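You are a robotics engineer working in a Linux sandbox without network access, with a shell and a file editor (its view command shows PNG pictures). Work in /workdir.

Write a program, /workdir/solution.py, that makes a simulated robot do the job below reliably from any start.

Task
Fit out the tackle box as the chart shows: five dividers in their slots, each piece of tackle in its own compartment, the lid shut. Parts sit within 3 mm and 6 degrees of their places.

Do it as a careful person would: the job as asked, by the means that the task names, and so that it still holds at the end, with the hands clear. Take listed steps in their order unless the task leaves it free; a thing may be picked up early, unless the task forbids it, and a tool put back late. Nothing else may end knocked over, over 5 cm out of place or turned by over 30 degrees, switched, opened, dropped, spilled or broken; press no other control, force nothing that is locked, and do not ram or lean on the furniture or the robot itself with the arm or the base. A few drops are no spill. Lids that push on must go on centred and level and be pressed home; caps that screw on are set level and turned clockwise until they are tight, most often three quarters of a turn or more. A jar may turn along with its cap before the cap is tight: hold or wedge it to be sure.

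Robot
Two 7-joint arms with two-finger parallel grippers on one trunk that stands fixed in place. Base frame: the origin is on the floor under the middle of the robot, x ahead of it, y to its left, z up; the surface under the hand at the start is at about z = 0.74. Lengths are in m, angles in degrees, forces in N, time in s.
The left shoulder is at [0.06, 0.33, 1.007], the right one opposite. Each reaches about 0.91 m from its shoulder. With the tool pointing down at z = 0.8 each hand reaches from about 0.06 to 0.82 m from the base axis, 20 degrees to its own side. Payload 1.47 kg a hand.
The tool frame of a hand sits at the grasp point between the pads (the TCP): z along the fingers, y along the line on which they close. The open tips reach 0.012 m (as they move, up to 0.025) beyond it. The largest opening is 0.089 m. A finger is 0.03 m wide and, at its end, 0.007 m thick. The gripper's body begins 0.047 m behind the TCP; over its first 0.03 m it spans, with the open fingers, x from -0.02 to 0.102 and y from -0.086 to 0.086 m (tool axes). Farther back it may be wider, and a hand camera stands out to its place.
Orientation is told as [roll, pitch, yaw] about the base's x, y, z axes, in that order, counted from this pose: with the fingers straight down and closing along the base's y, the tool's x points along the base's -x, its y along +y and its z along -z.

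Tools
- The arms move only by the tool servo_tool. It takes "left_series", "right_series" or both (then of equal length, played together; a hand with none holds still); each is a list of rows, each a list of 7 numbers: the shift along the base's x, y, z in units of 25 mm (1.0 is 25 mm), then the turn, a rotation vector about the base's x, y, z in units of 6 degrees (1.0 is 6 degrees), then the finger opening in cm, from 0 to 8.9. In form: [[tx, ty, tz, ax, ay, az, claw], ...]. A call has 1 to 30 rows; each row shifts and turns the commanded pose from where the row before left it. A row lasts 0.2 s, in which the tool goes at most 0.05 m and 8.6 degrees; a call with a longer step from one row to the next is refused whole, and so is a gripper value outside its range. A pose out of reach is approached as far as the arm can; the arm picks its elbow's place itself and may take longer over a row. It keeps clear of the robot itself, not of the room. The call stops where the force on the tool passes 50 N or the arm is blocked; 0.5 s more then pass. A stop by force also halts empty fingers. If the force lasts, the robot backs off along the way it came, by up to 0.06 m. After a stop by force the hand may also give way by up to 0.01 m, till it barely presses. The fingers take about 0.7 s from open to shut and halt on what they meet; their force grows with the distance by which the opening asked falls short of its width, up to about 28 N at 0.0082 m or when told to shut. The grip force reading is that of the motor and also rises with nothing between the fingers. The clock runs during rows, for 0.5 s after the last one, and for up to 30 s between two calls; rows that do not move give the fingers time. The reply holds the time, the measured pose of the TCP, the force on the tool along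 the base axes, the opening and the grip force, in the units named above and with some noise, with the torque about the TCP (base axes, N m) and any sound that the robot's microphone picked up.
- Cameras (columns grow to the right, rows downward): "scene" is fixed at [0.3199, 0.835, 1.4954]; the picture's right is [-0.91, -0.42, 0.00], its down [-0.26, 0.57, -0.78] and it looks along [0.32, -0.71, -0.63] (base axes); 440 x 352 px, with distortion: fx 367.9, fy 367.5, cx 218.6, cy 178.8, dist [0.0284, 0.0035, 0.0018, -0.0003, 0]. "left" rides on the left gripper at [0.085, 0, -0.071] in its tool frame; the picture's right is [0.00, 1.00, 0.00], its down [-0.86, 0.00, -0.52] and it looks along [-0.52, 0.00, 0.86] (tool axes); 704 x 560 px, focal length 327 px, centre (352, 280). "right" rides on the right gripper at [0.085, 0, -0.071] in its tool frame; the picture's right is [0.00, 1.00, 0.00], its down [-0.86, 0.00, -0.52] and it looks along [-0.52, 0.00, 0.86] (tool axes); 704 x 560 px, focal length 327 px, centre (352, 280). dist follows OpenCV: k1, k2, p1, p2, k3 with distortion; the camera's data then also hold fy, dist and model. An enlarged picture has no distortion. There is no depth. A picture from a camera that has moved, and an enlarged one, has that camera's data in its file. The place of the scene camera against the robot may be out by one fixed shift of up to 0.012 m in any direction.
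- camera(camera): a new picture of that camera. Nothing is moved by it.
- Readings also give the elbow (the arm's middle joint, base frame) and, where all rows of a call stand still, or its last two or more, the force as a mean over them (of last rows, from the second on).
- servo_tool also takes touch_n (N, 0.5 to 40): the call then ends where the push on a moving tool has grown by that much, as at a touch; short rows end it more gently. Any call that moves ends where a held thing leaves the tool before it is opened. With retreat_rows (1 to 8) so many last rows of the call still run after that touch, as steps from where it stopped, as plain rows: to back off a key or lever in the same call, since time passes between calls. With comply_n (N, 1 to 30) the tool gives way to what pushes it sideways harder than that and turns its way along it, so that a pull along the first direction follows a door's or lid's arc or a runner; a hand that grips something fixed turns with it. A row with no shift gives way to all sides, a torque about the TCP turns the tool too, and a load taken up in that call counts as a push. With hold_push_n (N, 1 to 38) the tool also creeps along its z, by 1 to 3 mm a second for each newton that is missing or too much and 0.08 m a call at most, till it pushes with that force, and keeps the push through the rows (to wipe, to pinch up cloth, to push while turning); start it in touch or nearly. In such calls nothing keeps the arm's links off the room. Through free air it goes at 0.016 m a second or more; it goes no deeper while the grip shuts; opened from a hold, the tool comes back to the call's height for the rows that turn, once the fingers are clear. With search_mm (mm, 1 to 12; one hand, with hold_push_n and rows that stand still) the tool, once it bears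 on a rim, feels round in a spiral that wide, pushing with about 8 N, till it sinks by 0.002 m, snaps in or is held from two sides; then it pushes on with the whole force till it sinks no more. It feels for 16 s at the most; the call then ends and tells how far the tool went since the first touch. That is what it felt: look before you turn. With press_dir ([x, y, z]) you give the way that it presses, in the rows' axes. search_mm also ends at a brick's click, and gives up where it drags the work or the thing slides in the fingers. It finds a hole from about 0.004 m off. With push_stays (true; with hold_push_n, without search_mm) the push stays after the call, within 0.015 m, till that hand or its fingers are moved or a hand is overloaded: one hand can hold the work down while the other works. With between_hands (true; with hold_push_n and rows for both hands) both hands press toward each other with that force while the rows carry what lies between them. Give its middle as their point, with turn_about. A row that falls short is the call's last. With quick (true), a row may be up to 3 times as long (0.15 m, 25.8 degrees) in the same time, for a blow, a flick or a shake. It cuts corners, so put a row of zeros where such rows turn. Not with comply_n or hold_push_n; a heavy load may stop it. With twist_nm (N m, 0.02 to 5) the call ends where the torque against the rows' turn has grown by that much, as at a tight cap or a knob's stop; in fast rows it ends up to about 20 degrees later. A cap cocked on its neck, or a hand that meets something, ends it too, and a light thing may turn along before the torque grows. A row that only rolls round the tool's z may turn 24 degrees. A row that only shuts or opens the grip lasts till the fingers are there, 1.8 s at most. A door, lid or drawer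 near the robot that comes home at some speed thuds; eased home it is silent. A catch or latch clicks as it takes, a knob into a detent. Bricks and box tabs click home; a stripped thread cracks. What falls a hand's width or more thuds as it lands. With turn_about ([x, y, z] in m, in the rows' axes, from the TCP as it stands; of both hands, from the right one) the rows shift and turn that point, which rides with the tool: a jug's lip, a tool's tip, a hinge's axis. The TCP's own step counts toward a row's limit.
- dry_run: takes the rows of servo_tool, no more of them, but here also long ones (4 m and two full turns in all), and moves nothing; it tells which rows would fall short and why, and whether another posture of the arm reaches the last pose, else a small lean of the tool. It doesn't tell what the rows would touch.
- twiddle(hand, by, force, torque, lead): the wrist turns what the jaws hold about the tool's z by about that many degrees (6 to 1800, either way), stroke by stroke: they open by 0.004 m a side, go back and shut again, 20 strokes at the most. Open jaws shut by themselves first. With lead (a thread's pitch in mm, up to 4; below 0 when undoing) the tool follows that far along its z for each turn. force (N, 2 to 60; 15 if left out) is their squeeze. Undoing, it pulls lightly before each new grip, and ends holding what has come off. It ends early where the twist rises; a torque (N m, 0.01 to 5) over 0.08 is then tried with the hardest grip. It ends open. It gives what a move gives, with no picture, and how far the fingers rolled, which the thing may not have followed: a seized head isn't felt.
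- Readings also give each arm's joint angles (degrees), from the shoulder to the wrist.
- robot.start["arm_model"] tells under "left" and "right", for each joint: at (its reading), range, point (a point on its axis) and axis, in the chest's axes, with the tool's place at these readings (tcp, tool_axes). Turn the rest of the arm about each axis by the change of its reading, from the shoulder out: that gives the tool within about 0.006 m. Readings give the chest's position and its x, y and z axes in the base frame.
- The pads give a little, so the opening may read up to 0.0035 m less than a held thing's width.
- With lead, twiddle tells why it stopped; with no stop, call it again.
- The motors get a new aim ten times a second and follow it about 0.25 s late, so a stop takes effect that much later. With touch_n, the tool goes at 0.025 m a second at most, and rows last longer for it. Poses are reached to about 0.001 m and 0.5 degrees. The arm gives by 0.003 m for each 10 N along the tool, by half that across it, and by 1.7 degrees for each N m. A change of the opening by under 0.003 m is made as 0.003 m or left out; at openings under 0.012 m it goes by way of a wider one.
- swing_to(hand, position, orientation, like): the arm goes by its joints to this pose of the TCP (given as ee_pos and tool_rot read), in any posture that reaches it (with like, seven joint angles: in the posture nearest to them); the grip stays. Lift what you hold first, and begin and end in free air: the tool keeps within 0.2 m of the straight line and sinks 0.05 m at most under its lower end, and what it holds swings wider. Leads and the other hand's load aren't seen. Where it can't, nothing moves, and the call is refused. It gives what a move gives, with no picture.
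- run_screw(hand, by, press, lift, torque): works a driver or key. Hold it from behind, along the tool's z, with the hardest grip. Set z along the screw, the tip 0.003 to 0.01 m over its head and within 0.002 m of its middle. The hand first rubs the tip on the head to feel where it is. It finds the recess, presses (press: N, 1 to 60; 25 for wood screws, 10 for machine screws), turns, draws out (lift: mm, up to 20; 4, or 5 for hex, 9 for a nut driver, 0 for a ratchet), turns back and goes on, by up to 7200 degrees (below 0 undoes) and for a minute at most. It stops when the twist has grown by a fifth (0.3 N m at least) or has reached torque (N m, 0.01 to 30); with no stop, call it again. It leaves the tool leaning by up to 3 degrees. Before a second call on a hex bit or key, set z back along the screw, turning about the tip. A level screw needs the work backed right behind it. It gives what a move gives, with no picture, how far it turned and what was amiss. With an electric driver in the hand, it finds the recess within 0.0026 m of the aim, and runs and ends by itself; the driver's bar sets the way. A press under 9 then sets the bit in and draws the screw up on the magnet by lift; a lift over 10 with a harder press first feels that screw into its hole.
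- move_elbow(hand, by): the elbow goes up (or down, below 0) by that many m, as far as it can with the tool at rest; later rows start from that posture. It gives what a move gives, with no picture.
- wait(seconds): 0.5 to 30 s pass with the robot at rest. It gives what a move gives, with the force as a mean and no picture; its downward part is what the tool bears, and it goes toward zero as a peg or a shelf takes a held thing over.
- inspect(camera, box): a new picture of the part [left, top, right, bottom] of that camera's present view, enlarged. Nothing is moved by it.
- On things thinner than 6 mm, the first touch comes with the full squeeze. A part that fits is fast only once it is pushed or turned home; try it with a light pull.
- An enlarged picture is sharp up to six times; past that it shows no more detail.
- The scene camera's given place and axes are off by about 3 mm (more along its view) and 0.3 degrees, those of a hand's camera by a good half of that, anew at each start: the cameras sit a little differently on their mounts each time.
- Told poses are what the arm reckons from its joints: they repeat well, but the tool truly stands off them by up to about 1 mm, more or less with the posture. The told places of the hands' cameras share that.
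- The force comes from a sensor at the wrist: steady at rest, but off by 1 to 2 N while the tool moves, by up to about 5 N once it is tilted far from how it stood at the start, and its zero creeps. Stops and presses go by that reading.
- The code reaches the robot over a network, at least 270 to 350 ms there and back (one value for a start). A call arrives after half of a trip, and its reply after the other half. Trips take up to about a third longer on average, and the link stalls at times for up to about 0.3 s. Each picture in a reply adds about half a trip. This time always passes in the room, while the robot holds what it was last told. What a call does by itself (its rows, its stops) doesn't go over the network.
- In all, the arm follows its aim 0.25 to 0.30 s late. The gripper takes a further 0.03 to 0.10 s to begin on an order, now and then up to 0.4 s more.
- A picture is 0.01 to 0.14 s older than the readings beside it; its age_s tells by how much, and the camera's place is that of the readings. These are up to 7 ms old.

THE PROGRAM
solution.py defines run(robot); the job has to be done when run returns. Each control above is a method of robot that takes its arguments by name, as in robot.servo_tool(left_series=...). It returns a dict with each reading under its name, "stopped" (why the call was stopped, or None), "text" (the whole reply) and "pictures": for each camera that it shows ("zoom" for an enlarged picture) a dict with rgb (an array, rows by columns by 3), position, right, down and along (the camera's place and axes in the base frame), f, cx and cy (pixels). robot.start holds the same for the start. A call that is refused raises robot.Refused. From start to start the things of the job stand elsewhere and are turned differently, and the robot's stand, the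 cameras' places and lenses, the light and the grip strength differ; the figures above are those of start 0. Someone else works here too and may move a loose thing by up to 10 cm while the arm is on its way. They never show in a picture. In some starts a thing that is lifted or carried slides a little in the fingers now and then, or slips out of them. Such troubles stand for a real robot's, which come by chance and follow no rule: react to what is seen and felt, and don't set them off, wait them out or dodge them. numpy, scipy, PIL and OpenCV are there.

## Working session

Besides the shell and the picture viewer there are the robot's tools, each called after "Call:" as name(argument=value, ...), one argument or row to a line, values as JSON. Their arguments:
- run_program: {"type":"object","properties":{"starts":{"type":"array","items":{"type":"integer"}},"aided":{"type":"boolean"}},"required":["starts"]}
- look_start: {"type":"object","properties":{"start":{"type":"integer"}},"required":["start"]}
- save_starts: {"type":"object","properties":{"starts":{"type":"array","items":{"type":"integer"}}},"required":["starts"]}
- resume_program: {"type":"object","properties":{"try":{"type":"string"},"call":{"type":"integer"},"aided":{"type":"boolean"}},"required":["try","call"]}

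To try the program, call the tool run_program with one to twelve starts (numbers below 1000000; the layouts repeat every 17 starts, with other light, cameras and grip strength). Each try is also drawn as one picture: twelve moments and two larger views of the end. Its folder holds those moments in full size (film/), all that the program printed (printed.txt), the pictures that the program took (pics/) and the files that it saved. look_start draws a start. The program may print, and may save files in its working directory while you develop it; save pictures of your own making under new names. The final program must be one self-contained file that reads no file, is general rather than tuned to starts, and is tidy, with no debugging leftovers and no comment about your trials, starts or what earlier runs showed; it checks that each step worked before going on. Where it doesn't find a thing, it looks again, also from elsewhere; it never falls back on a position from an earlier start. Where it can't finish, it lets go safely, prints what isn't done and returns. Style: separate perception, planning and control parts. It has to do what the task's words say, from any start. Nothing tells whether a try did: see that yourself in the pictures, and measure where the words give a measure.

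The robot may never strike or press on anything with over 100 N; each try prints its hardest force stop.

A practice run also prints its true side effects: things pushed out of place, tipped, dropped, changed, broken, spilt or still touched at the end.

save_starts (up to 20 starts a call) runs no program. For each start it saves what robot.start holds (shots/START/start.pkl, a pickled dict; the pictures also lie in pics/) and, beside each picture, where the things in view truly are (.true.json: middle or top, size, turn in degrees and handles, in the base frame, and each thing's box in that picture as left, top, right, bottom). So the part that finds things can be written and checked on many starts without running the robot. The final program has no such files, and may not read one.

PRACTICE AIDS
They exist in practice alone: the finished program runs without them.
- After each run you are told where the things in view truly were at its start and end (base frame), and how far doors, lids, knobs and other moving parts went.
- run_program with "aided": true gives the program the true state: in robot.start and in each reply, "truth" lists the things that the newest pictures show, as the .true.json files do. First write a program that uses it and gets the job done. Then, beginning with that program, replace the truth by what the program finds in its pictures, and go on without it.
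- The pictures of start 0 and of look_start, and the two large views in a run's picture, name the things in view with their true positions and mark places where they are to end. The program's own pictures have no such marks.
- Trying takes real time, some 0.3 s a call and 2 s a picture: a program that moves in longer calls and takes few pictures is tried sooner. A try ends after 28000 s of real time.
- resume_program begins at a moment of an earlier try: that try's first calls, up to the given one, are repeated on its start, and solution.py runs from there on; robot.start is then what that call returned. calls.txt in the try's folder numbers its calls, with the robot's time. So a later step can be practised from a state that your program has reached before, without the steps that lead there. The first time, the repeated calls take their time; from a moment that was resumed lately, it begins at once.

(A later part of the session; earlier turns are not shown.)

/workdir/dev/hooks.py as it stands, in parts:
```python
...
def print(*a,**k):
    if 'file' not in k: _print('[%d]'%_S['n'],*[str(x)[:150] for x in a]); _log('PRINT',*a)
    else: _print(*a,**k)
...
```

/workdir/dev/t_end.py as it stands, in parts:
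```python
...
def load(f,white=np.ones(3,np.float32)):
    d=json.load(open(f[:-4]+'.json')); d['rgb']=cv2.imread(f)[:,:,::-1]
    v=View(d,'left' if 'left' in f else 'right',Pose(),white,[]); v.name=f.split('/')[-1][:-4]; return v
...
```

```bash
cd /workdir; for s in 462 472 460 463; do echo == $s; grep -E "ENTRY|in_hand|PRINT|choose|^\[.*cal " runs/072_start$s/log.txt | cut -c1-230; done
```

```text
== 462
[12 19s] cal left [ 0.0005 -0.0001  0.0001] [ 0.01 -0.19  0.62] [0.5389 0.051  0.776 ] 12.2
[31 67s] cal right [0.0001 0.0006 0.0036] [-0.13 -0.18  0.  ] [0.5399 0.0522 0.776 ] 12.8
[45 110s] choose divider 7s left 526,241,791 y-176 l0 open 21/3.0 -> 557,-21,783 y-167 l0 drop 0 shift 0
[58 131s] in_hand True err -1,-1,2 yaw 1 tilt 1/0 moved 3.2mm 1.6deg gap 0.0027
[59 137s] ENTRY 6 stopped in row 18  div in box [ -1.  -75.2  16.3] [ 0.2 -2.1 -0. ] F [0.1 0.3 0.4] T [-0.06, 0.0, 0.01] tool 552,-24,814 y-170 l3
[66 141s] in_hand True err -0,0,1 yaw 2 tilt 1/1 moved 1.0mm 0.6deg gap 0.0027
[67 147s] ENTRY 6 stopped in row 17  div in box [ -1.4 -75.3  15.5] [-0.3 -2.1  0.2] F [-0.  -0.1 -0.1] T [0.02, -0.02, 0.0] tool 548,-24,814 y-170 l3
[74 151s] in_hand True err -1,0,1 yaw 1 tilt 1/1 moved 0.4mm 0.3deg gap 0.0027
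[75 157s] ENTRY 6 stopped in row 17  div in box [  0.9 -75.3  15.9] [-0.2 -2.   0.2] F [ 0.1  0.1 -0.2] T [-0.01, 0.01, -0.01] tool 547,-24,814 y-170 l3
[82 160s] in_hand True err -1,-0,1 yaw 1 tilt 1/1 moved 0.3mm 0.4deg gap 0.0027
[83 165s] ENTRY 6 stopped in row 9 ( div in box [ -1.4 -74.6  18.6] [ 0.3 -7.9 -0.3] F [-0.2 -0.2  0. ] T [0.03, -0.05, -0.01] tool 541,-24,817 y-171 l9
[86 167s] PRINT Setback: the divider didn't go in.
[90 177s] PRINT set down divider 400,29,757
[103 194s] choose divider 0s left 400,30,779 y-81 l0 open 21/3.0 -> 546,-22,783 y-170 l0 drop 0 shift 0
[116 212s] in_hand True err -1,0,1 yaw 1 tilt 0/0 moved 2.2mm 0.7deg gap 0.0027
[117 220s] ENTRY 6 stopped in row 25  div in box [ -0.7 -76.  -15.4] [-0.3  0.1 -0.3] F [ 0.3 -0.2  0.3] T [0.01, 0.03, 0.03] tool 547,-22,783 y-171 l1
[124 225s] choose divider 0s left 523,280,791 y-176 l0 open 21/3.0 -> 486,7,783 y-171 l0 drop 0 shift 0
[135 242s] in_hand True err 0,0,1 yaw 1 tilt 1/0 moved 1.4mm 1.3deg gap 0.0027
[136 250s] ENTRY 6 stopped in row 26  div in box [-54.2 -37.5 -15.7] [-0.1 -0.  -0.1] F [-0.1 -0.2  0.3] T [0.04, -0.01, 0.0] tool 484,6,784 y-172 l1
[143 255s] choose divider 0s left 520,320,791 y-176 l0 open 21/3.0 -> 586,61,783 y9 l0 drop 0 shift 0
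[156 277s] in_hand True err -1,-0,0 yaw -3 tilt 1/0 moved 2.2mm 2.2deg gap 0.0027
[157 285s] ENTRY 6 stopped in row 25  div in box [ 53.5  -0.1 -15.8] [ 0.2 -0.2 -0. ] F [0.5 0.  0.6] T [-0.05, -0.01, -0.08] tool 587,61,783 y11 l1
[164 290s] choose divider 0s left 517,362,791 y-176 l0 open 21/3.0 -> 525,90,783 y-170 l0 drop 0 shift 0
[177 313s] in_hand True err -1,0,1 yaw 1 tilt 1/0 moved 0.6mm 1.7deg gap 0.0027
[178 321s] ENTRY 6 stopped in row 26  div in box [ -0.8  37.2 -15.6] [-0.4  0.   0. ] F [ 0.6 -0.1  0.8] T [0.0, 0.01, 0.03] tool 525,88,784 y-171 l1
[185 326s] choose divider 0s left 514,402,791 y-176 l0 open 21/3.0 -> 465,118,783 y-171 l0 drop 0 shift 0
[192 340s] PRINT Setback: the divider slipped out.
[199 348s] choose divider 0s left 512,402,791 y-176 l0 open 21/3.0 -> 465,118,783 y-171 l0 drop 0 shift 0
[210 365s] in_hand True err -1,1,1 yaw 0 tilt 0/0 moved 1.3mm 0.8deg gap 0.0027
[211 373s] ENTRY 6 None div in box [-54.1  75.8 -15.5] [ 0.1 -0.1  0. ] F [-0.   0.5  2.6] T [0.0, 0.09, 0.0] tool 466,118,782 y-171 l0
== 472
[12 18s] cal left [ 0.0004 -0.0026 -0.001 ] [-0.    0.08 -0.63] [0.6344 0.0676 0.776 ] -7.8
[31 72s] cal right [ 0.001  -0.0018  0.0002] [-0.12  0.01  0.06] [0.6347 0.0699 0.776 ] -8.6
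[45 112s] choose divider 6s left 626,233,791 y-179 l0 open 21/3.0 -> 624,-5,783 y171 l0 drop 0 shift 0
[58 131s] in_hand True err 0,-2,0 yaw -0 tilt 0/0 moved 1.4mm 0.5deg gap 0.0027
[59 138s] ENTRY 6 stopped in row 25  div in box [ -1.7 -73.7 -16.4] [0.2 0.1 0.2] F [-0.6 -0.2  0.2] T [0.02, -0.11, -0.01] tool 621,-5,782 y173 l1
[66 144s] choose divider 0s left 622,273,791 y-179 l0 open 21/3.0 -> 573,38,783 y173 l0 drop 0 shift 0
[77 160s] in_hand True err -1,-2,0 yaw -2 tilt 1/0 moved 1.7mm 1.8deg gap 0.0027
[78 167s] ENTRY 6 stopped in row 25  div in box [-54.8 -37.  -15.9] [-0.1 -0.3 -0.3] F [ 0.1 -0.8  0.2] T [0.07, -0.12, -0.06] tool 572,40,783 y174 l1
[85 172s] choose divider 0s left 621,310,791 y-178 l0 open 21/3.0 -> 685,63,783 y-7 l0 drop 0 shift 0
[98 195s] in_hand True err -1,-1,-1 yaw 2 tilt 1/0 moved 2.9mm 2.0deg gap 0.0027
[99 203s] ENTRY 6 None div in box [ 53.7   0.  -15.6] [-0.4 -0.3 -0. ] F [-0.  -1.3  0.2] T [0.11, -0.03, 0.07] tool 687,62,784 y-9 l1
[106 207s] choose divider 0s left 620,348,791 y-178 l0 open 21/3.0 -> 635,105,783 y173 l0 drop 0 shift 0
[119 230s] in_hand True err -0,-2,-0 yaw -1 tilt 1/1 moved 2.9mm 1.6deg gap 0.0027
[120 236s] ENTRY 6 stopped in row 19  div in box [-1.  37.  15.6] [-0.  -0.2  0.1] F [-0.  -0.4  0.2] T [0.1, -0.07, 0.0] tool 632,106,816 y174 l1
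[127 239s] in_hand True err -0,-2,-0 yaw -1 tilt 1/1 moved 0.4mm 0.8deg gap 0.0027
[128 246s] ENTRY 6 stopped in row 20  div in box [ 0.5 37.6 10.3] [-0.4 -0.4 -0.2] F [-0.6 -0.8 -1.1] T [0.07, -0.06, -0.05] tool 629,107,810 y175 l2
[135 249s] in_hand True err -0,-2,-0 yaw -2 tilt 0/2 moved 0.3mm 0.5deg gap 0.0027
[136 255s] ENTRY 6 stopped in row 20  div in box [ 1.2 38.2 11.2] [-0.2  0.1 -0.4] F [-0.4 -0.5 -0.3] T [0.07, -0.04, -0.05] tool 630,106,811 y177 l2
[143 258s] in_hand True err -1,-2,0 yaw -2 tilt 0/2 moved 0.9mm 0.3deg gap 0.0027
[144 266s] ENTRY 6 None div in box [ -2.2  38.2 -16.4] [ 0.1 -0.2 -0.3] F [-0.2 -0.4  1.3] T [0.11, -0.1, -0.1] tool 627,105,784 y177 l2
[151 270s] choose divider 0s left 619,385,791 y-177 l0 open 21/3.0 -> 578,142,783 y177 l0 drop 0 shift 0
[162 287s] in_hand True err -0,-1,1 yaw -2 tilt 1/0 moved 3.5mm 1.6deg gap 0.0027
[163 294s] ENTRY 6 None div in box [-54.4  75.3 -15.5] [ 0.2  0.1 -0.1] F [-1.  -0.7  2.5] T [0.14, -0.07, -0.08] tool 575,143,783 y179 l1
== 460
[12 22s] cal left [-0.0008  0.0002 -0.    ] [ 0.12  0.   -0.28] [ 0.5914 -0.0211  0.776 ] 0.6
[31 72s] cal right [ 0.0001 -0.0014  0.001 ] [-0.09 -0.05  0.19] [ 0.5927 -0.0207  0.776 ] 0.0
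[45 118s] choose divider 7s left 566,140,791 y-180 l0 open 21/3.0 -> 593,-96,783 y-180 l0 drop 0 shift 0
[58 138s] in_hand True err -1,0,0 yaw 1 tilt 0/0 moved 0.8mm 0.4deg gap 0.0029
[59 146s] ENTRY 6 None div in box [ -1.3 -75.3 -16. ] [-0.1 -0.  -0.1] F [ 0.6 -0.2  1.4] T [-0.04, -0.05, -0.01] tool 591,-97,783 y-180 l0
[66 151s] choose divider 0s left 564,180,791 y-180 l0 open 21/3.0 -> 536,-60,783 y-179 l0 drop 0 shift 0
[77 168s] in_hand True err -0,0,1 yaw 1 tilt 0/0 moved 0.4mm 0.1deg gap 0.0029
[78 176s] ENTRY 6 stopped in row 23  div in box [-54.8 -38.3  -0.7] [-0.3  0.2  0.3] F [0.2 0.3 0.4] T [-0.02, -0.01, 0.01] tool 536,-60,799 y-179 l0
[80 176s] PRINT Setback: the divider slipped out.
[87 183s] choose divider 0s left 564,220,791 y-180 l0 open 21/3.0 -> 643,-22,783 y1 l0 drop 0 shift 0
[100 206s] in_hand True err -1,-0,0 yaw -0 tilt 0/1 moved 2.9mm 0.3deg gap 0.0029
[101 214s] ENTRY 6 None div in box [ 53.4  -0.2 -15.7] [0.2 0.  0.2] F [0.1 0.4 1.1] T [-0.04, 0.04, 0.01] tool 646,-23,784 y1 l0
[108 218s] choose divider 0s left 564,260,791 y-180 l0 open 21/3.0 -> 589,14,783 y-179 l0 drop 0 shift 0
[121 241s] in_hand True err -2,-0,-0 yaw 0 tilt 1/0 moved 0.4mm 0.6deg gap 0.0029
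[122 248s] ENTRY 6 None div in box [ -0.5  37.9 -16.5] [ 0.1 -0.1 -0. ] F [-0.2  0.2  0.3] T [-0.05, -0.02, 0.0] tool 588,14,784 y-179 l0
[129 253s] choose divider 0s left 563,300,791 y-179 l0 open 21/3.0 -> 533,51,783 y-179 l0 drop 0 shift 0
[140 272s] in_hand True err -1,-1,1 yaw 0 tilt 0/0 moved 0.9mm 0.2deg gap 0.0029
[141 280s] ENTRY 6 stopped in row 24  div in box [-54.   76.  -15.7] [ 0.  -0.2 -0. ] F [-0.1  0.7  0.3] T [-0.11, -0.01, 0.0] tool 534,52,783 y-179 l0
== 463
[12 21s] cal left [-0.      0.0009 -0.0024] [ 0.05  0.03 -0.09] [0.5339 0.0582 0.776 ] 6.3
[31 68s] cal right [-0.0005  0.001  -0.0008] [ 0.16 -0.13 -0.03] [0.5335 0.0569 0.776 ] 6.0
[45 110s] choose divider 6s left 479,241,791 y167 l0 open 21/3.0 -> 541,-18,783 y-174 l0 drop 0 shift 0
[58 128s] in_hand True err 0,0,1 yaw 2 tilt 0/0 moved 1.9mm 1.6deg gap 0.0027
[59 136s] ENTRY 6 None div in box [ -0.6 -75.7 -15. ] [-0.2  0.1  0.3] F [-0.4  0.8  2.2] T [-0.07, -0.09, 0.02] tool 540,-18,784 y-175 l0
[66 141s] choose divider 0s left 487,281,791 y167 l0 open 21/3.0 -> 483,15,783 y-174 l0 drop 0 shift 0
[77 162s] in_hand True err 0,1,0 yaw 1 tilt 0/0 moved 1.7mm 1.2deg gap 0.0027
[78 170s] ENTRY 6 stopped in row 25  div in box [-54.2 -38.2 -15.8] [-0.1 -0.2  0. ] F [-0.4  0.3  0.9] T [-0.05, -0.04, 0.0] tool 482,14,783 y-175 l1
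[85 176s] choose divider 0s left 496,322,791 y168 l0 open 21/3.0 -> 586,64,783 y6 l0 drop 0 shift 0
[98 198s] in_hand True err -1,0,1 yaw -2 tilt 1/0 moved 2.2mm 2.0deg gap 0.0027
[99 205s] ENTRY 6 stopped in row 20  div in box [53.4 -0.1 11.3] [ 0.  -0.  -0.2] F [-0.3  0.4  0.7] T [-0.11, -0.09, -0.06] tool 587,63,811 y8 l0
[106 208s] in_hand True err 0,1,1 yaw -2 tilt 1/0 moved 0.6mm 1.0deg gap 0.0027
[107 214s] ENTRY 6 stopped in row 19  div in box [52.7 -0.1 11.5] [-0.1  0.3  0.2] F [0.  0.2 0.1] T [-0.04, -0.07, 0.0] tool 587,63,811 y8 l1
[114 218s] in_hand True err 0,1,1 yaw -2 tilt 1/1 moved 0.5mm 0.7deg gap 0.0027
[115 224s] ENTRY 6 stopped in row 20  div in box [55.9 -0.8 11.6] [-0.3 -0.2 -0.3] F [ 0.  -0.4  0.6] T [-0.02, -0.02, -0.08] tool 589,63,811 y9 l1
[122 228s] in_hand True err 0,1,1 yaw -2 tilt 0/1 moved 0.5mm 0.3deg gap 0.0027
[123 234s] ENTRY 6 stopped in row 19  div in box [52.  -0.3 12.3] [ 0.2  0.1 -0.1] F [0.6 0.5 0.2] T [-0.1, -0.01, -0.07] tool 588,63,811 y10 l2
[126 236s] PRINT Setback: the divider didn't go in.
[131 252s] PRINT set down divider 399,40,757
[145 272s] choose divider 0s left 400,41,779 y-78 l0 open 21/3.0 -> 587,66,783 y9 l0 drop 0 shift 0
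[159 300s] in_hand True err -1,-0,1 yaw -2 tilt 0/0 moved 1.6mm 1.9deg gap 0.0027
[160 308s] ENTRY 6 stopped in row 26  div in box [ 53.4   1.2 -15.4] [ 0.1 -0.1  0.1] F [0.1 0.5 0.4] T [-0.05, -0.06, -0.03] tool 585,65,784 y11 l1
[167 313s] choose divider 0s left 504,368,791 y169 l0 open 21/3.0 -> 527,95,783 y-170 l0 drop 0 shift 0
[180 334s] in_hand True err 0,1,0 yaw 1 tilt 1/0 moved 1.3mm 1.3deg gap 0.0027
[181 341s] ENTRY 6 stopped in row 20  div in box [-0.8 37.3 10.2] [ 0.  -0.2 -0. ] F [-0.3  0.9 -0.6] T [-0.05, -0.04, 0.03] tool 525,94,810 y-171 l1
[188 344s] in_hand True err 0,1,-0 yaw 2 tilt 1/0 moved 0.5mm 0.6deg gap 0.0027
[189 352s] ENTRY 6 None div in box [ -0.4  37.8 -16.1] [-0.2 -0.   0.2] F [-0.6  0.9  2.7] T [-0.07, 0.04, 0.04] tool 524,95,783 y-172 l1
[196 356s] choose divider 0s left 514,403,791 y168 l0 open 21/3.0 -> 467,125,783 y-171 l0 drop 0 shift 0
[207 373s] in_hand True err 0,0,0 yaw 2 tilt 1/0 moved 2.0mm 1.8deg gap 0.0027
[208 381s] ENTRY 6 stopped in row 25  div in box [-54.1  76.9 -15.7] [0.  0.  0.3] F [ 0.2 -0.   0.9] T [-0.03, -0.04, 0.03] tool 466,126,784 y-172 l1
```

```bash
cd /workdir; ls runs/072_start463/pics | grep png | sort -n | tr '\n' ' '; python3 - <<'E'
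import cv2,glob,numpy as np
fs=sorted(glob.glob('/workdir/runs/072_start463/pics/*.png'),key=lambda f:int(f.split('/')[-1].split('_')[0]))
for f in fs:
    if 'zoom' in f:
        import json; print(f.split('/')[-1], round(json.load(open(f[:-3]+'json'))['f']))
E
```

```text
000_left.png 000_right.png 000_scene.png 002_left.png 005_right.png 007_left.png 010_left.png 012_left.png 015_left.png 018_left.png 020_left.png 023_left.png 025_left.png 028_left.png 030_left.png 034_right.png 037_right.png 039_right.png 042_right.png 044_right.png 047_right.png 049_right.png 052_right.png 061_left.png 069_right.png 072_right.png 073_left.png 074_zoom.png 080_right.png 081_left.png 083_zoom.png 086_left.png 095_right.png 096_left.png 097_zoom.png 103_right.png 104_left.png 105_zoom.png 108_left.png 117_right.png 119_right.png 120_left.png 121_zoom.png 123_left.png 124_zoom.png 128_right.png 129_left.png 130_zoom.png 132_left.png 133_zoom.png 137_right.png 138_left.png 139_zoom.png 141_left.png 142_zoom.png 145_right.png 146_left.png 148_zoom.png 150_left.png 151_zoom.png 161_left.png 166_left.png 169_left.png 172_left.png 176_left.png 185_right.png 187_right.png 188_left.png 189_zoom.png 195_right.png 196_left.png 197_zoom.png 200_left.png 208_right.png 210_right.png 211_left.png 212_zoom.png 214_left.png 215_zoom.png 218_right.png 219_left.png 220_zoom.png 226_right.png 227_left.png 228_zoom.png 231_left.png 239_right.png 240_left.png 241_zoom.png 246_right.png 247_left.png 248_zoom.png 074_zoom.png 979
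083_zoom.png 979
097_zoom.png 979
105_zoom.png 979
121_zoom.png 979
124_zoom.png 1967
130_zoom.png 979
133_zoom.png 1947
139_zoom.png 979
142_zoom.png 1947
148_zoom.png 979
151_zoom.png 1950
189_zoom.png 979
197_zoom.png 979
212_zoom.png 979
215_zoom.png 1967
220_zoom.png 979
228_zoom.png 979
241_zoom.png 979
248_zoom.png 983
```

```bash
cd /workdir; python3 - <<'E'
import cv2,numpy as np
d='runs/072_start463/pics/'
def up(f):
    im=cv2.imread(d+f); return im
def crop(f):
    im=cv2.imread(d+f); return cv2.resize(im[190:470,176:528],(704,560),interpolation=cv2.INTER_CUBIC)
g=lambda im:(255*(im/255.)**0.7).astype(np.uint8)
cv2.imwrite('/tmp/v2.png',g(np.vstack([np.hstack([crop('123_left.png'),up('124_zoom.png')]),np.hstack([crop('214_left.png'),up('215_zoom.png')])])))
E
```

```text
(no output)
```

View /tmp/v2.png

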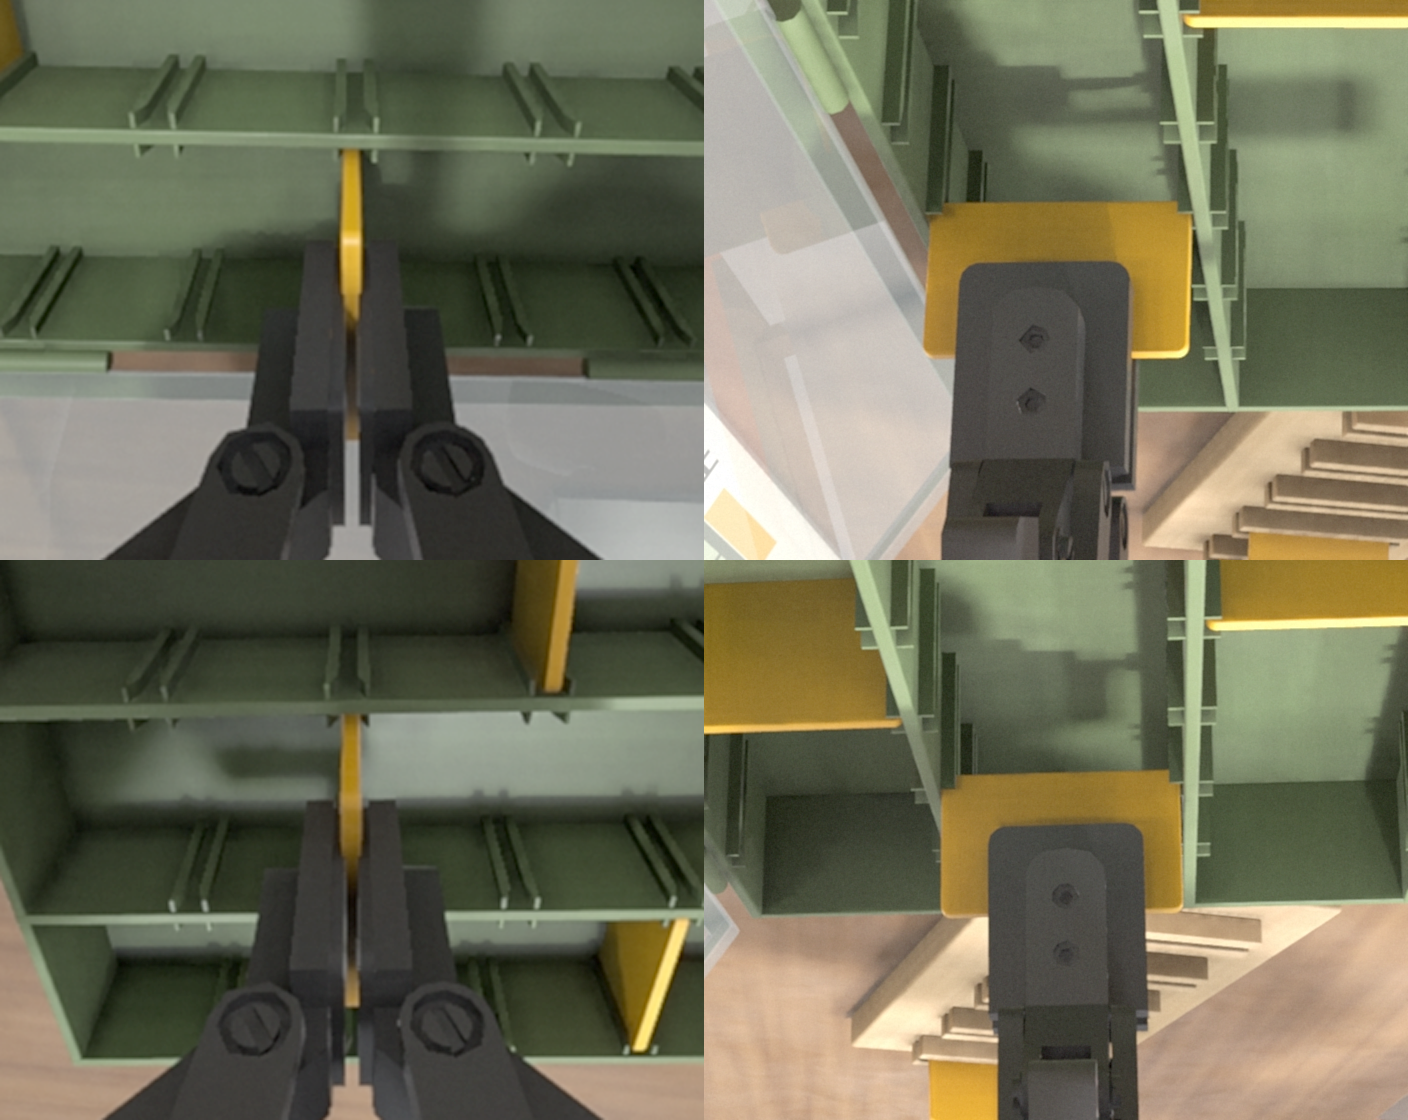

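```bash
cd /workdir; grep -n "def sight_held" -A32 src/e_things.py; grep -n "def fit_pose\|def fit_thing\|def slack_of" -A48 src/e_things.py | sed -n '1,150p'
```

```text
376:def sight_held(views, kind, expected, axes, blocks):
377-    """The sighting of a thing between fingers that close along the y of the axes, along which it can't slide.
378-
379-    Tackle is partly hidden or shaded there; it counts as having slid only where the views leave no doubt, and never
380-    as having slid upward.
381-    """
382-    seen = fit_thing(views, kind, expected, np.array([8, 0.7, 8, 1.5, 10, 1.5]), blocks, (0.012, 0.005, 0.0025), axes)
383-    unmoved = Sighting(kind, expected, match(views, kind, expected, blocks))
384-    shift, angle = seen.pose.apart(expected)
385-    plain = (seen.match > unmoved.match + 0.1 and seen.pose.p[2] < expected.p[2] + 0.002
386-             and (kind.form == "round" or shift > 0.0065 or angle > 8))
387-    return seen if seen.match > 0.5 and (plain or kind is DIVIDER) else unmoved
388-
389-
390-def is_gone(views, thing, blocks):
391-    """Whether the views show the place of an earlier sighting without the thing."""
392-    facing = [view for view in views if view.faces(thing.pose.p, 0.0)]
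393-    coloured, _, shown = sum((overlap(view, thing.kind, thing.pose, blocks) for view in facing), np.zeros(3))
394-    return thing.match == 0 or (shown > 0.6 and coloured < 0.3 * thing.kind.coloured * shown)
395-
396-
397-def is_part_of(thing, other):
398-    """Whether a sighting merely shows a part of another, better seen thing."""
399-    inside = other.distance(thing.pose.apply(thing.kind.rough_skin)) < 0.003
400-    return other.kind is not thing.kind and other.match > thing.match - 0.05 and inside.mean() > 0.55
401-
402-
403-def distinct(things):
404-    """The sightings without those that repeat an earlier one."""
405-    return [thing for number, thing in enumerate(things)
406-            if all(thing.pose.apart(earlier.pose)[0] > 0.025 for earlier in things[:number])]
407-
408-
113:def fit_thing(views, kind, guess, slack, blocks=(), reaches=(0.012, 0.004), axes=None):
114-    """The sighting near a guess whose outline fits the views.
115-
116-    slack tells how far off the guess may be, in mm along and degrees about the axes (its own if none are given).
117-    """
118-    axes = guess.R if axes is None else axes
119-
120-    def pose(v):
121-        return guess.turned(axes @ v[3:]).shifted(axes @ v[:3] / 1000)
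122-
123-    def misfit(v):
124-        off = np.concatenate([outline_distance(view, kind, pose(v), pixels) for view, pixels in zip(views, borders)])
125-        return np.concatenate([soft * np.arcsinh(off / soft), 2 * v / slack])
126-
127-    values, views = np.zeros(6), [view for view in views if view.faces(guess.p, kind.half.max())]
128-    for reach in reaches:
129-        borders, soft = [border(view, kind, pose(values), reach, blocks) for view in views], 125 * reach
130-        if sum(map(len, borders)) < 12:
131-            return Sighting(kind, guess)
132-        values = least_squares(lambda v: misfit(v - 100), values + 100, method="lm", diff_step=1e-4, xtol=1e-5,
133-                               ftol=1e-3, max_nfev=150).x - 100
134-    return Sighting(kind, pose(values), match(views, kind, pose(values), blocks), tuple(views))
135-
136-
137-LYING_SLACK = np.array([20, 20, 0.05, 0.1, 0.1, 20])
138-
139-
140:def slack_of(kind, views):
141-    """How far off a guess at a thing that lies about may be; one view alone tells little about its height."""
142-    slack = {"long": [20, 20, 4, 3, 10, 30], "round": [20, 20, 4, 12, 12, 5], "plate": [20, 20, 4, 10, 10, 30],
143-             "board": [50, 50, 0.1, 0.1, 0.1, 30]}[kind.form]
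144-    return np.array(slack, float) * (1 if len(views) > 1 else np.array([1, 1, 0.1, 0.3, 0.3, 1]))
145-
146-
147-def postures(kind, middle, yaw):
148-    """The ways in which a thing may lie whose colour shows round a middle, stretched along a yaw."""
149-    if kind.form == "long":
150-        return [level_pose(*middle, yaw + flip) @ Pose(np.array([-kind.mark, 0, 0])) for flip in (0, 180)]
151-    if kind.form == "round":
152-        tilts = [(way, 30 if kind is SPOOL else 90) for way in range(0, 360, 60)]
153-        tilts += [(way, 90) for way in range(0, 180, 45) if kind is SPOOL]
154-        return [Pose(middle)] + [Pose(middle, spin(way) @ turn([0, tilt, 0])) for way, tilt in tilts]
155-    return [level_pose(*middle, yaw), *(Pose(middle, spin(yaw + way) @ turn([90, 0, 0])) for way in (0, 90))]
156-
157-
158-def colour_patches(view, kind, blocks=()):
159-    """The middle, on the level at which things lie, and the yaw of each patch of the kind's colour and size."""
160-    own = cv2.morphologyEx(view.own_colour(kind).astype(np.uint8), cv2.MORPH_OPEN, np.ones((2, 2)))
161-    _, labels, stats, middles = cv2.connectedComponentsWithStats(cv2.morphologyEx(own, cv2.MORPH_CLOSE, disc(1)))
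162-    level, found = BOARD_Z + 0.004, []
163-    for index in np.flatnonzero(stats[1:, cv2.CC_STAT_AREA] > 20) + 1:
164-        middle = view.on_level(middles[index], level)
165-        depth = view.depth(middle)
166-        share = stats[index, cv2.CC_STAT_AREA] * (depth / view.focal) ** 2 / (4 * np.prod(np.sort(kind.half)[1:]))
167-        least = 0.025 if kind.form == "long" else 0.2 * kind.coloured
168-        if (least < share < 2 and (WORK_AREA[0] < middle[:2]).all() and (middle[:2] < WORK_AREA[1]).all()
169-                and not view.hidden(middles[index][None], depth, blocks)[0]):
170-            points = view.on_level(np.argwhere(labels == index)[:, ::-1], level)
171-            found.append((points.mean(0), heading(np.linalg.eigh(np.cov(points[:, :2].T))[1][:, 1]), share))
172-    return [patch[:2] for patch in sorted(found, key=lambda patch: abs(np.log(patch[2] / 0.7)))[:6]]
173-
174-
175-def label_votes(views, tub):
176-    """How much more the end of the tub toward its z looks like the one with the white label than the other does.
177-
178-    A label is white from every side, unlike a base that mirrors a lamp.
179-    """
180-    votes = {-1: [], 1: []}
181-    for view, end in product(views, votes):
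182-        spots = tub.apply(grid(*[np.linspace(-0.006, 0.006, 5)] * 2, [end * TUB.half[2]]))
183-        facing = end * tub.R[:, 2] @ unit(view.camera.p - spots[12])
184-        if facing > 0.15 and not view.hidden(view.project(spots), view.depth(spots)).all():
185-            votes[end].append(facing * (view.sample(view.sat < 0.18, spots).mean() - 0.3))
186-    return min(votes[1], default=0.0) - min(votes[-1], default=0.0)
187-
188-
```

```bash
cd /workdir; for s in 456 457 458 459 461 467; do echo == $s; grep -E "ENTRY|in_hand|choose" runs/072_start$s/log.txt | sed -E 's/F \[.*tool/tool/; s/open 21.*->/->/; s/drop 0 shift 0//' | cut -c1-130 | head -9; done
```

```text
== 456
[45 113s] choose divider 7s left 521,191,791 y174 l0 -> 550,-51,783 y-174 l0 
[58 132s] in_hand True err 1,-0,2 yaw 0 tilt 1/0 moved 2.1mm 0.8deg gap 0.0029
[59 140s] ENTRY 6 stopped in row 25  div in box [ -0.1 -75.3 -14.8] [-0.  -0.2  0.3] tool 549,-52,783 y-174 l1
[66 146s] choose divider 0s left 525,230,791 y174 l0 -> 492,-20,783 y-174 l0 
[77 162s] in_hand True err 1,-0,1 yaw -0 tilt 1/0 moved 1.5mm 0.6deg gap 0.0029
[78 171s] ENTRY 6 stopped in row 25  div in box [-54.9 -37.9 -15.6] [-0.1 -0.2  0.3] tool 490,-20,783 y-173 l1
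[85 176s] choose divider 0s left 530,270,791 y174 l0 -> 594,30,783 y6 l0 
[98 198s] in_hand True err -0,0,1 yaw -1 tilt 0/0 moved 1.2mm 1.3deg gap 0.0029
[99 206s] ENTRY 6 None div in box [ 53.4  -0.2 -15.9] [ 0.2  0.1 -0.1] tool 593,29,783 y7 l1
== 457
[45 120s] choose divider 7s left 615,139,793 y180 l8 -> 608,-112,784 y159 l8 
[58 142s] in_hand True err 0,-1,0 yaw -1 tilt 1/0 moved 1.3mm 1.4deg gap 0.0029
[59 149s] ENTRY 6 None div in box [ -0.5 -75.6 -15.8] [-0.  -0.1  0.2] tool 605,-112,785 y161 l8
[66 155s] choose divider 0s left 614,179,791 y180 l0 -> 567,-60,783 y160 l0 
[80 177s] choose divider 0s left 615,178,791 y180 l0 -> 567,-60,783 y160 l0 
[91 194s] in_hand True err -0,-0,1 yaw -1 tilt 0/0 moved 1.4mm 1.6deg gap 0.0029
[92 202s] ENTRY 6 None div in box [-54.8 -38.6 -16. ] [-0.2  0.2 -0.1] tool 565,-59,783 y162 l0
[99 207s] choose divider 0s left 613,218,793 y180 l8 -> 681,-61,784 y-19 l8 
[119 239s] choose divider 0s None
== 458
[45 117s] choose divider 6s left 562,180,791 y-170 l0 -> 594,-109,783 y-179 l0 
[58 139s] in_hand True err -0,-0,0 yaw -2 tilt 1/0 moved 0.8mm 1.4deg gap 0.0029
[59 146s] ENTRY 6 None div in box [ -1.  -76.2 -16.2] [ 0. -0. -0.] tool 593,-110,784 y-177 l1
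[66 152s] choose divider 0s left 554,219,791 y-170 l0 -> 538,-75,783 y-178 l0 
[77 171s] in_hand True err -0,-1,0 yaw -1 tilt 0/0 moved 0.8mm 1.2deg gap 0.0029
[78 179s] ENTRY 6 stopped in row 25  div in box [-54.9 -38.  -16.5] [0.4 0.  0.1] tool 538,-74,784 y-177 l0
[85 184s] choose divider 0s left 547,256,791 y-170 l0 -> 644,-33,783 y3 l0 
[98 208s] in_hand True err -1,-1,-0 yaw -0 tilt 1/0 moved 0.8mm 0.8deg gap 0.0029
[99 216s] ENTRY 6 None div in box [ 53.6   0.7 -16.7] [ 0.1  0.  -0.2] tool 644,-33,783 y2 l1
== 459
[45 111s] choose divider 6s left 668,167,791 y-172 l0 -> 625,-69,783 y-4 l0 
[58 136s] in_hand True err -0,-1,1 yaw 1 tilt 1/0 moved 0.6mm 1.0deg gap 0.0028
[59 145s] ENTRY 6 None div in box [ -0.4 -75.2 -15.9] [ 0.3 -0.   0.2] tool 624,-71,783 y-5 l1
[66 150s] choose divider 0s left 660,206,791 y-172 l0 -> 575,-31,783 y176 l0 
[77 170s] in_hand True err 1,-1,0 yaw 0 tilt 1/0 moved 1.4mm 0.6deg gap 0.0028
[78 178s] ENTRY 6 None div in box [-54.2 -37.1 -16.2] [ 0.  -0.2  0.2] tool 574,-30,783 y176 l1
[85 182s] choose divider 0s left 653,245,793 y-172 l8 -> 686,0,784 y-4 l8 
[98 206s] in_hand True err 0,-1,0 yaw 1 tilt 1/0 moved 1.0mm 1.3deg gap 0.0028
[99 213s] ENTRY 6 None div in box [ 54.1   0.5 -15.5] [ 0.3 -0.1 -0.1] tool 685,0,784 y-5 l8
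== 461
[45 110s] choose divider 6s left 492,189,791 y169 l0 -> 524,-62,783 y-175 l0 
[58 129s] in_hand True err 2,-0,1 yaw -1 tilt 1/0 moved 2.0mm 1.2deg gap 0.0028
[59 137s] ENTRY 6 None div in box [ -0.7 -75.3 -15.1] [ 0.  -0.1  0. ] tool 523,-62,783 y-174 l1
[66 142s] choose divider 0s left 499,229,791 y169 l0 -> 467,-30,783 y-175 l0 
[77 160s] in_hand True err 1,-1,2 yaw -0 tilt 0/0 moved 2.0mm 1.2deg gap 0.0028
[78 168s] ENTRY 6 stopped in row 25  div in box [-54.7 -37.7 -15.5] [ 0.  -0.  -0.1] tool 466,-30,783 y-174 l0
[85 174s] choose divider 0s left 507,267,791 y169 l0 -> 570,16,783 y5 l0 
[98 197s] in_hand True err 1,-0,0 yaw -1 tilt 1/0 moved 0.7mm 1.6deg gap 0.0028
[99 204s] ENTRY 6 None div in box [ 53.9   1.6 -17. ] [-0.1  0.4  0. ] tool 570,17,782 y7 l1
== 467
[45 115s] choose divider 6s left 602,137,793 y180 l8 -> 625,-91,784 y1 l8 
[58 138s] in_hand True err -1,-2,-1 yaw 0 tilt 1/1 moved 2.0mm 1.0deg gap 0.0028
[59 146s] ENTRY 6 None div in box [ -0.8 -75.2 -16.9] [-0.2  0.1  0.2] tool 624,-92,786 y1 l7
[66 151s] choose divider 0s left 602,177,791 y179 l0 -> 568,-56,783 y-179 l0 
[77 171s] in_hand True err 0,-2,0 yaw -2 tilt 1/0 moved 0.8mm 1.5deg gap 0.0028
[78 179s] ENTRY 6 None div in box [-54.5 -37.9 -15.9] [-0.3  0.2 -0. ] tool 568,-55,784 y-178 l1
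[85 185s] choose divider 0s left 601,217,793 y179 l8 -> 677,-17,784 y1 l8 
[98 207s] in_hand True err -2,-2,-0 yaw 0 tilt 2/2 moved 3.1mm 2.4deg gap 0.0028
[99 214s] ENTRY 6 None div in box [ 54.1   0.6 -16.5] [-0.  -0.4  0.1] tool 678,-16,788 y1 l6
```

```bash
cd /workdir; cat src/d_box.py; grep -h "\] cal " runs/072_*/log.txt | cut -c1-120; grep -n "def border" -B2 -A40 src/e_things.py;  grep -n "def outline_distance" -A22 src/e_things.py
```

```text
# ---- The box ---------------------------------------------------------------------------------------------------------

def rim_stations():
    """Points on the middle lines of the walls' tops, clear of the ribs, and the directions across those lines."""
    long_walls = grid(lane_x(np.arange(LANES + 1) - 0.5), slot_y(np.arange(SLOTS + 1) + 0.5), [-0.008, 0.008])
    end_walls = grid(lane_x(np.arange(LANES)), np.array([-1, 1]) * (BOX_HALF[1] - WALL / 2), [-0.016, 0, 0.016])
    points = [(x, y + along, 0) for x, y, along in long_walls] + [(x + along, y, 0) for x, y, along in end_walls]
    across = [(1, 0, 0)] * len(long_walls) + [(0, 1, 0)] * len(end_walls)
    return np.array(points, float), np.array(across, float)


RIM_POINTS, RIM_ACROSS = rim_stations()


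def box_green(view):
    return view.colour((60, 170), (0.12, 0.75), (0.08, 1))


def rim_brightness(view):
    """An image in which the walls' tops stand out from both the walls' sides and the wood around."""
    return view.rgb[..., 1] - 0.45 * view.rgb[..., 0]


def search_box(view, middle, reach, yaws, cell=0.0015):
    """The pose near a given middle at which the pattern of the walls' tops fits the picture best."""
    brightness, green = np.log(np.maximum(rim_brightness(view), 0.02)), box_green(view)
    steps = np.arange(-reach - 0.13, reach + 0.13, cell)
    plane = np.pad(grid(steps, steps), ((0, 0), (0, 1))).reshape(len(steps), len(steps), 3)
    wall, size = round(WALL / cell), np.round(2 * BOX_HALF / cell).astype(int)
    best = (-np.inf, None)
    for yaw in yaws:
        points = level_pose(*middle[:2], RIM_Z, yaw).apply(plane)
        level, inside = view.sample(brightness, points), view.sample(green, points)
        score = 0.15 * ndimage.uniform_filter(inside, size)
        for axis, walls in enumerate((np.unique(RIM_POINTS[RIM_ACROSS[:, k] > 0, k]) for k in (0, 1))):
            ridge = level - (np.roll(level, wall, axis) + np.roll(level, -wall, axis)) / 2
            lines = ndimage.uniform_filter1d(np.clip(ridge, -0.3, 0.3) * inside, size[1 - axis], 1 - axis)
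            score = score + sum(np.roll(lines, -round(offset / cell), axis) for offset in walls) / len(walls)
        score[np.abs(plane).max(-1) > reach] = -np.inf
        index = np.unravel_index(score.argmax(), score.shape)
        if score[index] > best[0]:
            best = (score[index], Pose(points[index], spin(yaw)))
    return best[1]


def measure_rim(view, box, reach):
    """Which rim stations are found within reach of where they are expected, and at which pixels."""
    step, half = 0.0001, round(WALL / 2 / 0.0001)
    offsets = np.arange(-reach - WALL, reach + WALL + step / 2, step)
    along = RIM_ACROSS[:, [1, 0, 2]]
    points = (RIM_POINTS[:, None, None] + RIM_ACROSS[:, None, None] * offsets[:, None, None]
              + along[:, None, None] * np.linspace(-0.004, 0.004, 7)[:, None])
    profile = view.sample(rim_brightness(view), box.apply(points), np.nan).mean(2)
    slope = ndimage.gaussian_filter1d(profile, 2, axis=1, order=1)
    response = np.nan_to_num(slope[:, half:-3 * half] - slope[:, 3 * half:-half])
    peak = response.argmax(1)
    found = box.apply(RIM_POINTS + RIM_ACROSS * offsets[2 * half + peak][:, None])
    good = (peak > 0) & (peak < response.shape[1] - 1) & (response.max(1) > 0.002) & np.isfinite(profile).all(1)
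    return good & (view.sample(box_green(view), found) > 0.5), view.project(found)


def rim_misfit(view, box, good, pixels):
    """How far, in mm, the found stations lie off the walls of a box at that pose."""
    return 1000 * ((box.local(view.on_level(pixels, box.p[2])) - RIM_POINTS) * RIM_ACROSS).sum(1)[good]


def outline_agrees(view, box):
    """Whether the green ends at each of the box's sides; its walls alone also fit when a whole lane off."""
    body = Block.spanning((*-BOX_HALF, -BOX_HEIGHT), (*BOX_HALF, 0), box).grown(0.002)
    ground = view.colour((0, 45), (0, 0.54), (0.12, 1)) | view.colour((0, 360), (0, 0.08), (0.3, 1))
    green = box_green(view) & (view.sat > 0.2)
    lines = [(-0.003, 0.0), (0.0, -0.016), (0.005, -BOX_HEIGHT), *((out, 0.0) for out in (0.005, 0.015, 0.03, 0.045))]
    for axis, sign, (out, height) in product((0, 1), (-1, 1), lines):
        points = grid([sign * (BOX_HALF[axis] + out)], np.linspace(-0.95, 0.95, 24) * BOX_HALF[1 - axis], [height])
        points = box.apply(points[:, [axis, 1 - axis, 2]])
        shown = ~view.hidden(view.project(points), view.depth(points))
        if out > 0:
            shown &= body.entry(view.camera.p, points - view.camera.p) == np.inf
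        if shown.sum() > 4 and view.sample(green if out > 0 else ground, points[shown]).mean() > 0.7:
            return False
    return True


def fit_box(view, guess):
    """The box's pose refined from a close guess, or None where too little of the rim agrees."""
    values = np.array([*guess.p * 1000, guess.yaw])

    def pose(v):
        return level_pose(*v[:3] / 1000, v[3])

    for reach in (0.004, 0.002, 0.001):
        good, pixels = measure_rim(view, pose(values), reach)
        if good.sum() < 12:
            return None
        values = least_squares(lambda v: np.append(rim_misfit(view, pose(v), good, pixels), (v[2] - RIM_Z * 1000) / 10),
                               values, loss="cauchy", f_scale=reach * 250).x
    agree = RIM_POINTS[good][np.abs(rim_misfit(view, pose(values), good, pixels)) < 0.5]
    at_ends = np.abs(agree[:, 1]) > BOX_HALF[1] - WALL
    if len(agree) < 22 or at_ends.sum() < 3 or len(np.unique(agree[~at_ends, 0])) < 3:
        return None
    return pose(values) if outline_agrees(view, pose(values)) else None


def find_box(view):
    """The box's pose from the whole picture, or None."""
    mask = cv2.morphologyEx((box_green(view) & (view.sat > 0.2)).astype(np.uint8), cv2.MORPH_OPEN, np.ones((7, 7)))
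    _, _, stats, middles = cv2.connectedComponentsWithStats(mask)
    for index in 1 + np.argsort(-stats[1:, cv2.CC_STAT_AREA])[:2]:
        rough = search_box(view, view.on_level(middles[index], RIM_Z - 0.01), 0.09, np.arange(-45, 46, 2.0))
        for lanes in (0, 1, -1):
            box = fit_box(view, rough.shifted(lanes * LANE_PITCH * rough.R[:, 0]))
            if box is not None:
                return box
    return None


def follow_box(view, last):
    """The box's pose in a view, looked for first where it was last; None if it isn't seen."""
    return (fit_box(view, last) or fit_box(view, search_box(view, last.p, 0.015, last.yaw + np.arange(-4, 5, 2.0)))
            or find_box(view))


def rims_agree(views, box):
    return all((np.abs(rim_misfit(view, box, *measure_rim(view, box, 0.001))) < 0.5).sum() >= 20 for view in views)


def calibrate_mount(views, boxes):
    """The camera's mount error that makes several views of the box agree, and the box's pose."""
    measured = [measure_rim(view, box, 0.001) for view, box in zip(views, boxes)]

    def unpack(v):
        return Pose(v[:3] / 1000, turn(v[3:6])), level_pose(v[6] / 1000, v[7] / 1000, RIM_Z, v[8])

    def misfit(v):
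        error, box = unpack(v)
        for view in views:
            view.camera = view.told @ error
        parts = [rim_misfit(view, box, *found) for view, found in zip(views, measured)]
        return np.concatenate(parts + [v[:3] / 10, v[3:6] * 2])

    start = np.array([0, 0, 0, 0, 0, 0, *boxes[0].p[:2] * 1000, boxes[0].yaw])
    rough = least_squares(misfit, start, loss="soft_l1", f_scale=0.5).x
    return unpack(least_squares(misfit, rough, loss="cauchy", f_scale=0.4).x)

[12 20s] cal left [-0.0011  0.0014 -0.0005] [ 0.05 -0.45  0.07] [0.5409 0.0236 0.776 ] 6.2
[31 67s] cal right [ 0.0017  0.0002 -0.0014] [-0.02 -0.47  0.09] [0.5421 0.0242 0.776 ] 6.3
[12 22s] cal left [ 0.      0.0003 -0.0018] [-0.12  0.    0.09] [ 0.631  -0.0419  0.776 ] -20.2
[31 75s] cal right [0.0019 0.0016 0.0005] [-0.08 -0.19  0.  ] [ 0.6334 -0.0414  0.776 ] -20.5
[12 23s] cal left [-0.      0.001  -0.0017] [ 0.09 -0.03 -0.33] [ 0.5929 -0.0338  0.776 ] 1.4
[31 69s] cal right [-0.0006 -0.0009 -0.0025] [0.18 0.04 0.23] [ 0.5933 -0.0333  0.776 ] 0.9
[12 19s] cal left [0.0009 0.003  0.0012] [ 0.08 -0.09 -0.35] [0.6315 0.0041 0.776 ] -3.9
[31 66s] cal right [-0.     -0.0024 -0.001 ] [-0.04  0.13 -0.07] [0.6302 0.0061 0.776 ] -4.1
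[12 22s] cal left [-0.0008  0.0002 -0.    ] [ 0.12  0.   -0.28] [ 0.5914 -0.0211  0.776 ] 0.6
[31 72s] cal right [ 0.0001 -0.0014  0.001 ] [-0.09 -0.05  0.19] [ 0.5927 -0.0207  0.776 ] 0.0
[12 20s] cal left [-0.0007  0.0005 -0.0022] [-0.01 -0.13  0.06] [0.5183 0.0126 0.776 ] 4.8
[31 67s] cal right [ 0.0002  0.0006 -0.0026] [0.06 0.   0.17] [0.5177 0.0134 0.776 ] 4.7
[12 19s] cal left [ 0.0005 -0.0001  0.0001] [ 0.01 -0.19  0.62] [0.5389 0.051  0.776 ] 12.2
[31 67s] cal right [0.0001 0.0006 0.0036] [-0.13 -0.18  0.  ] [0.5399 0.0522 0.776 ] 12.8
[12 21s] cal left [-0.      0.0009 -0.0024] [ 0.05  0.03 -0.09] [0.5339 0.0582 0.776 ] 6.3
[31 68s] cal right [-0.0005  0.001  -0.0008] [ 0.16 -0.13 -0.03] [0.5335 0.0569 0.776 ] 6.0
[12 21s] cal left [ 0.0001 -0.      0.0007] [-0.15 -0.05 -0.13] [ 0.6226 -0.0175  0.776 ] 0.6
[31 71s] cal right [-0.0026  0.0021 -0.0003] [-0.12  0.03 -0.14] [ 0.6226 -0.0155  0.776 ] 0.9
[12 18s] cal left [ 0.0004 -0.0026 -0.001 ] [-0.    0.08 -0.63] [0.6344 0.0676 0.776 ] -7.8
[31 72s] cal right [ 0.001  -0.0018  0.0002] [-0.12  0.01  0.06] [0.6347 0.0699 0.776 ] -8.6
71-
72-
73:def border(view, kind, pose, reach, blocks):
74-    """Up to some 120 pixels on the true border of the thing's silhouette."""
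75-    contours, _ = cv2.findContours(silhouette(view, kind, pose, reach).astype(np.uint8), cv2.RETR_EXTERNAL,
76-                                   cv2.CHAIN_APPROX_NONE)
77-    pixels = np.concatenate([np.zeros((0, 1, 2), int), *contours])[:, 0]
78-    inner = cv2.erode(drawn(view, kind, pose, reach).astype(np.uint8), disc(1))
79-    pixels = pixels[inner[pixels[:, 1], pixels[:, 0]] > 0][::len(pixels) // 120 + 1].astype(float)
80-    return pixels[is_shown(view, kind, pose, pixels, blocks)]
81-
82-
83-def is_shown(view, kind, pose, pixels, blocks):
84-    """At which of the pixels nothing stands between the camera and the thing."""
85-    front = Block(pose, kind.half).grown(0.004).entry(view.camera.p, view.rays(pixels)) + 0.007
86-    return ~view.hidden(pixels, np.minimum(front, view.depth(pose.p) + min(kind.half[1:].max(), 0.01)), blocks)
87-
88-
89-def overlap(view, kind, pose, blocks):
90-    """The shares of the thing's outline that show its colours and its silhouette, and that should show it."""
91-    model, seen = drawn(view, kind, pose), silhouette(view, kind, pose, 0.008)
92-    white = np.zeros_like(model)
93-    if kind.form == "long" and seen.any():  # A dark back looks like shade, a white belly like the floor.
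94-        level = np.median(view.val[seen])
95-        white = model & (view.sat < 0.16) & (view.val > max(0.9 * level, 0.45))
96-        seen |= white | (model & (view.val < 0.5 * level))
97-    if kind.form != "plate":
98-        seen = ndimage.binary_fill_holes(seen)
99-    rows, columns = np.nonzero(model | seen)
100-    stride = len(rows) // 1500 + 1
101-    shown = is_shown(view, kind, pose, np.column_stack([columns, rows])[::stride].astype(float), blocks)
102-    at = rows[::stride][shown], columns[::stride][shown]
103-    whole = max(model.sum(), *(cv2.contourArea(corners.astype(np.float32)) for corners in outlines(view, kind, pose)))
104-    own = (model & view.own_colour(kind))[at].sum()
105-    return np.array([own + min(white[at].sum(), 2 * own), (model & seen)[at].sum(), shown.sum()]) * stride / (whole + 1)
106-
107-
108-def match(views, kind, pose, blocks=()):
109-    coloured, common, union = np.sum([overlap(view, kind, pose, blocks) for view in views], 0)
110-    return float(min(common, coloured / kind.coloured) / (union + 0.08))
111-
112-
113-def fit_thing(views, kind, guess, slack, blocks=(), reaches=(0.012, 0.004), axes=None):
26:def outline_distance(view, kind, pose, pixels):
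27-    """How far, in mm, the pixels lie outside the thing's outline."""
28-    distances = []
29-    for corners in outlines(view, kind, pose):
30-        normals = (np.roll(corners, -1, 0) - corners) @ [[0, -1], [1, 0]]
31-        normals /= np.linalg.norm(normals, axis=1, keepdims=True) + 1e-9
32-        distances.append((pixels @ normals.T - (corners * normals).sum(1)).max(1))
33-    return np.min(distances, 0) * 1000 * view.depth(pose.p) / view.focal
34-
35-
36-def drawn(view, kind, pose, margin=0.0):
37-    """The mask of the pixels that the thing, grown by a margin, would cover."""
38-    mask, width = np.zeros(view.val.shape, np.uint8), round(2 * margin * view.focal / max(view.depth(pose.p), 0.03))
39-    for corners in outlines(view, kind, pose):
40-        corners = np.round(np.clip(corners, -4000, 4000) * 8).astype(np.int32)
41-        cv2.fillConvexPoly(mask, corners, 1, shift=3)
42-        if width > 1:
43-            cv2.polylines(mask, [corners], True, 1, width, shift=3)
44-    return mask > 0
45-
46-
47-def disc(pixels):
48-    return cv2.getStructuringElement(cv2.MORPH_ELLIPSE, (2 * int(max(pixels, 1)) + 1,) * 2)
```

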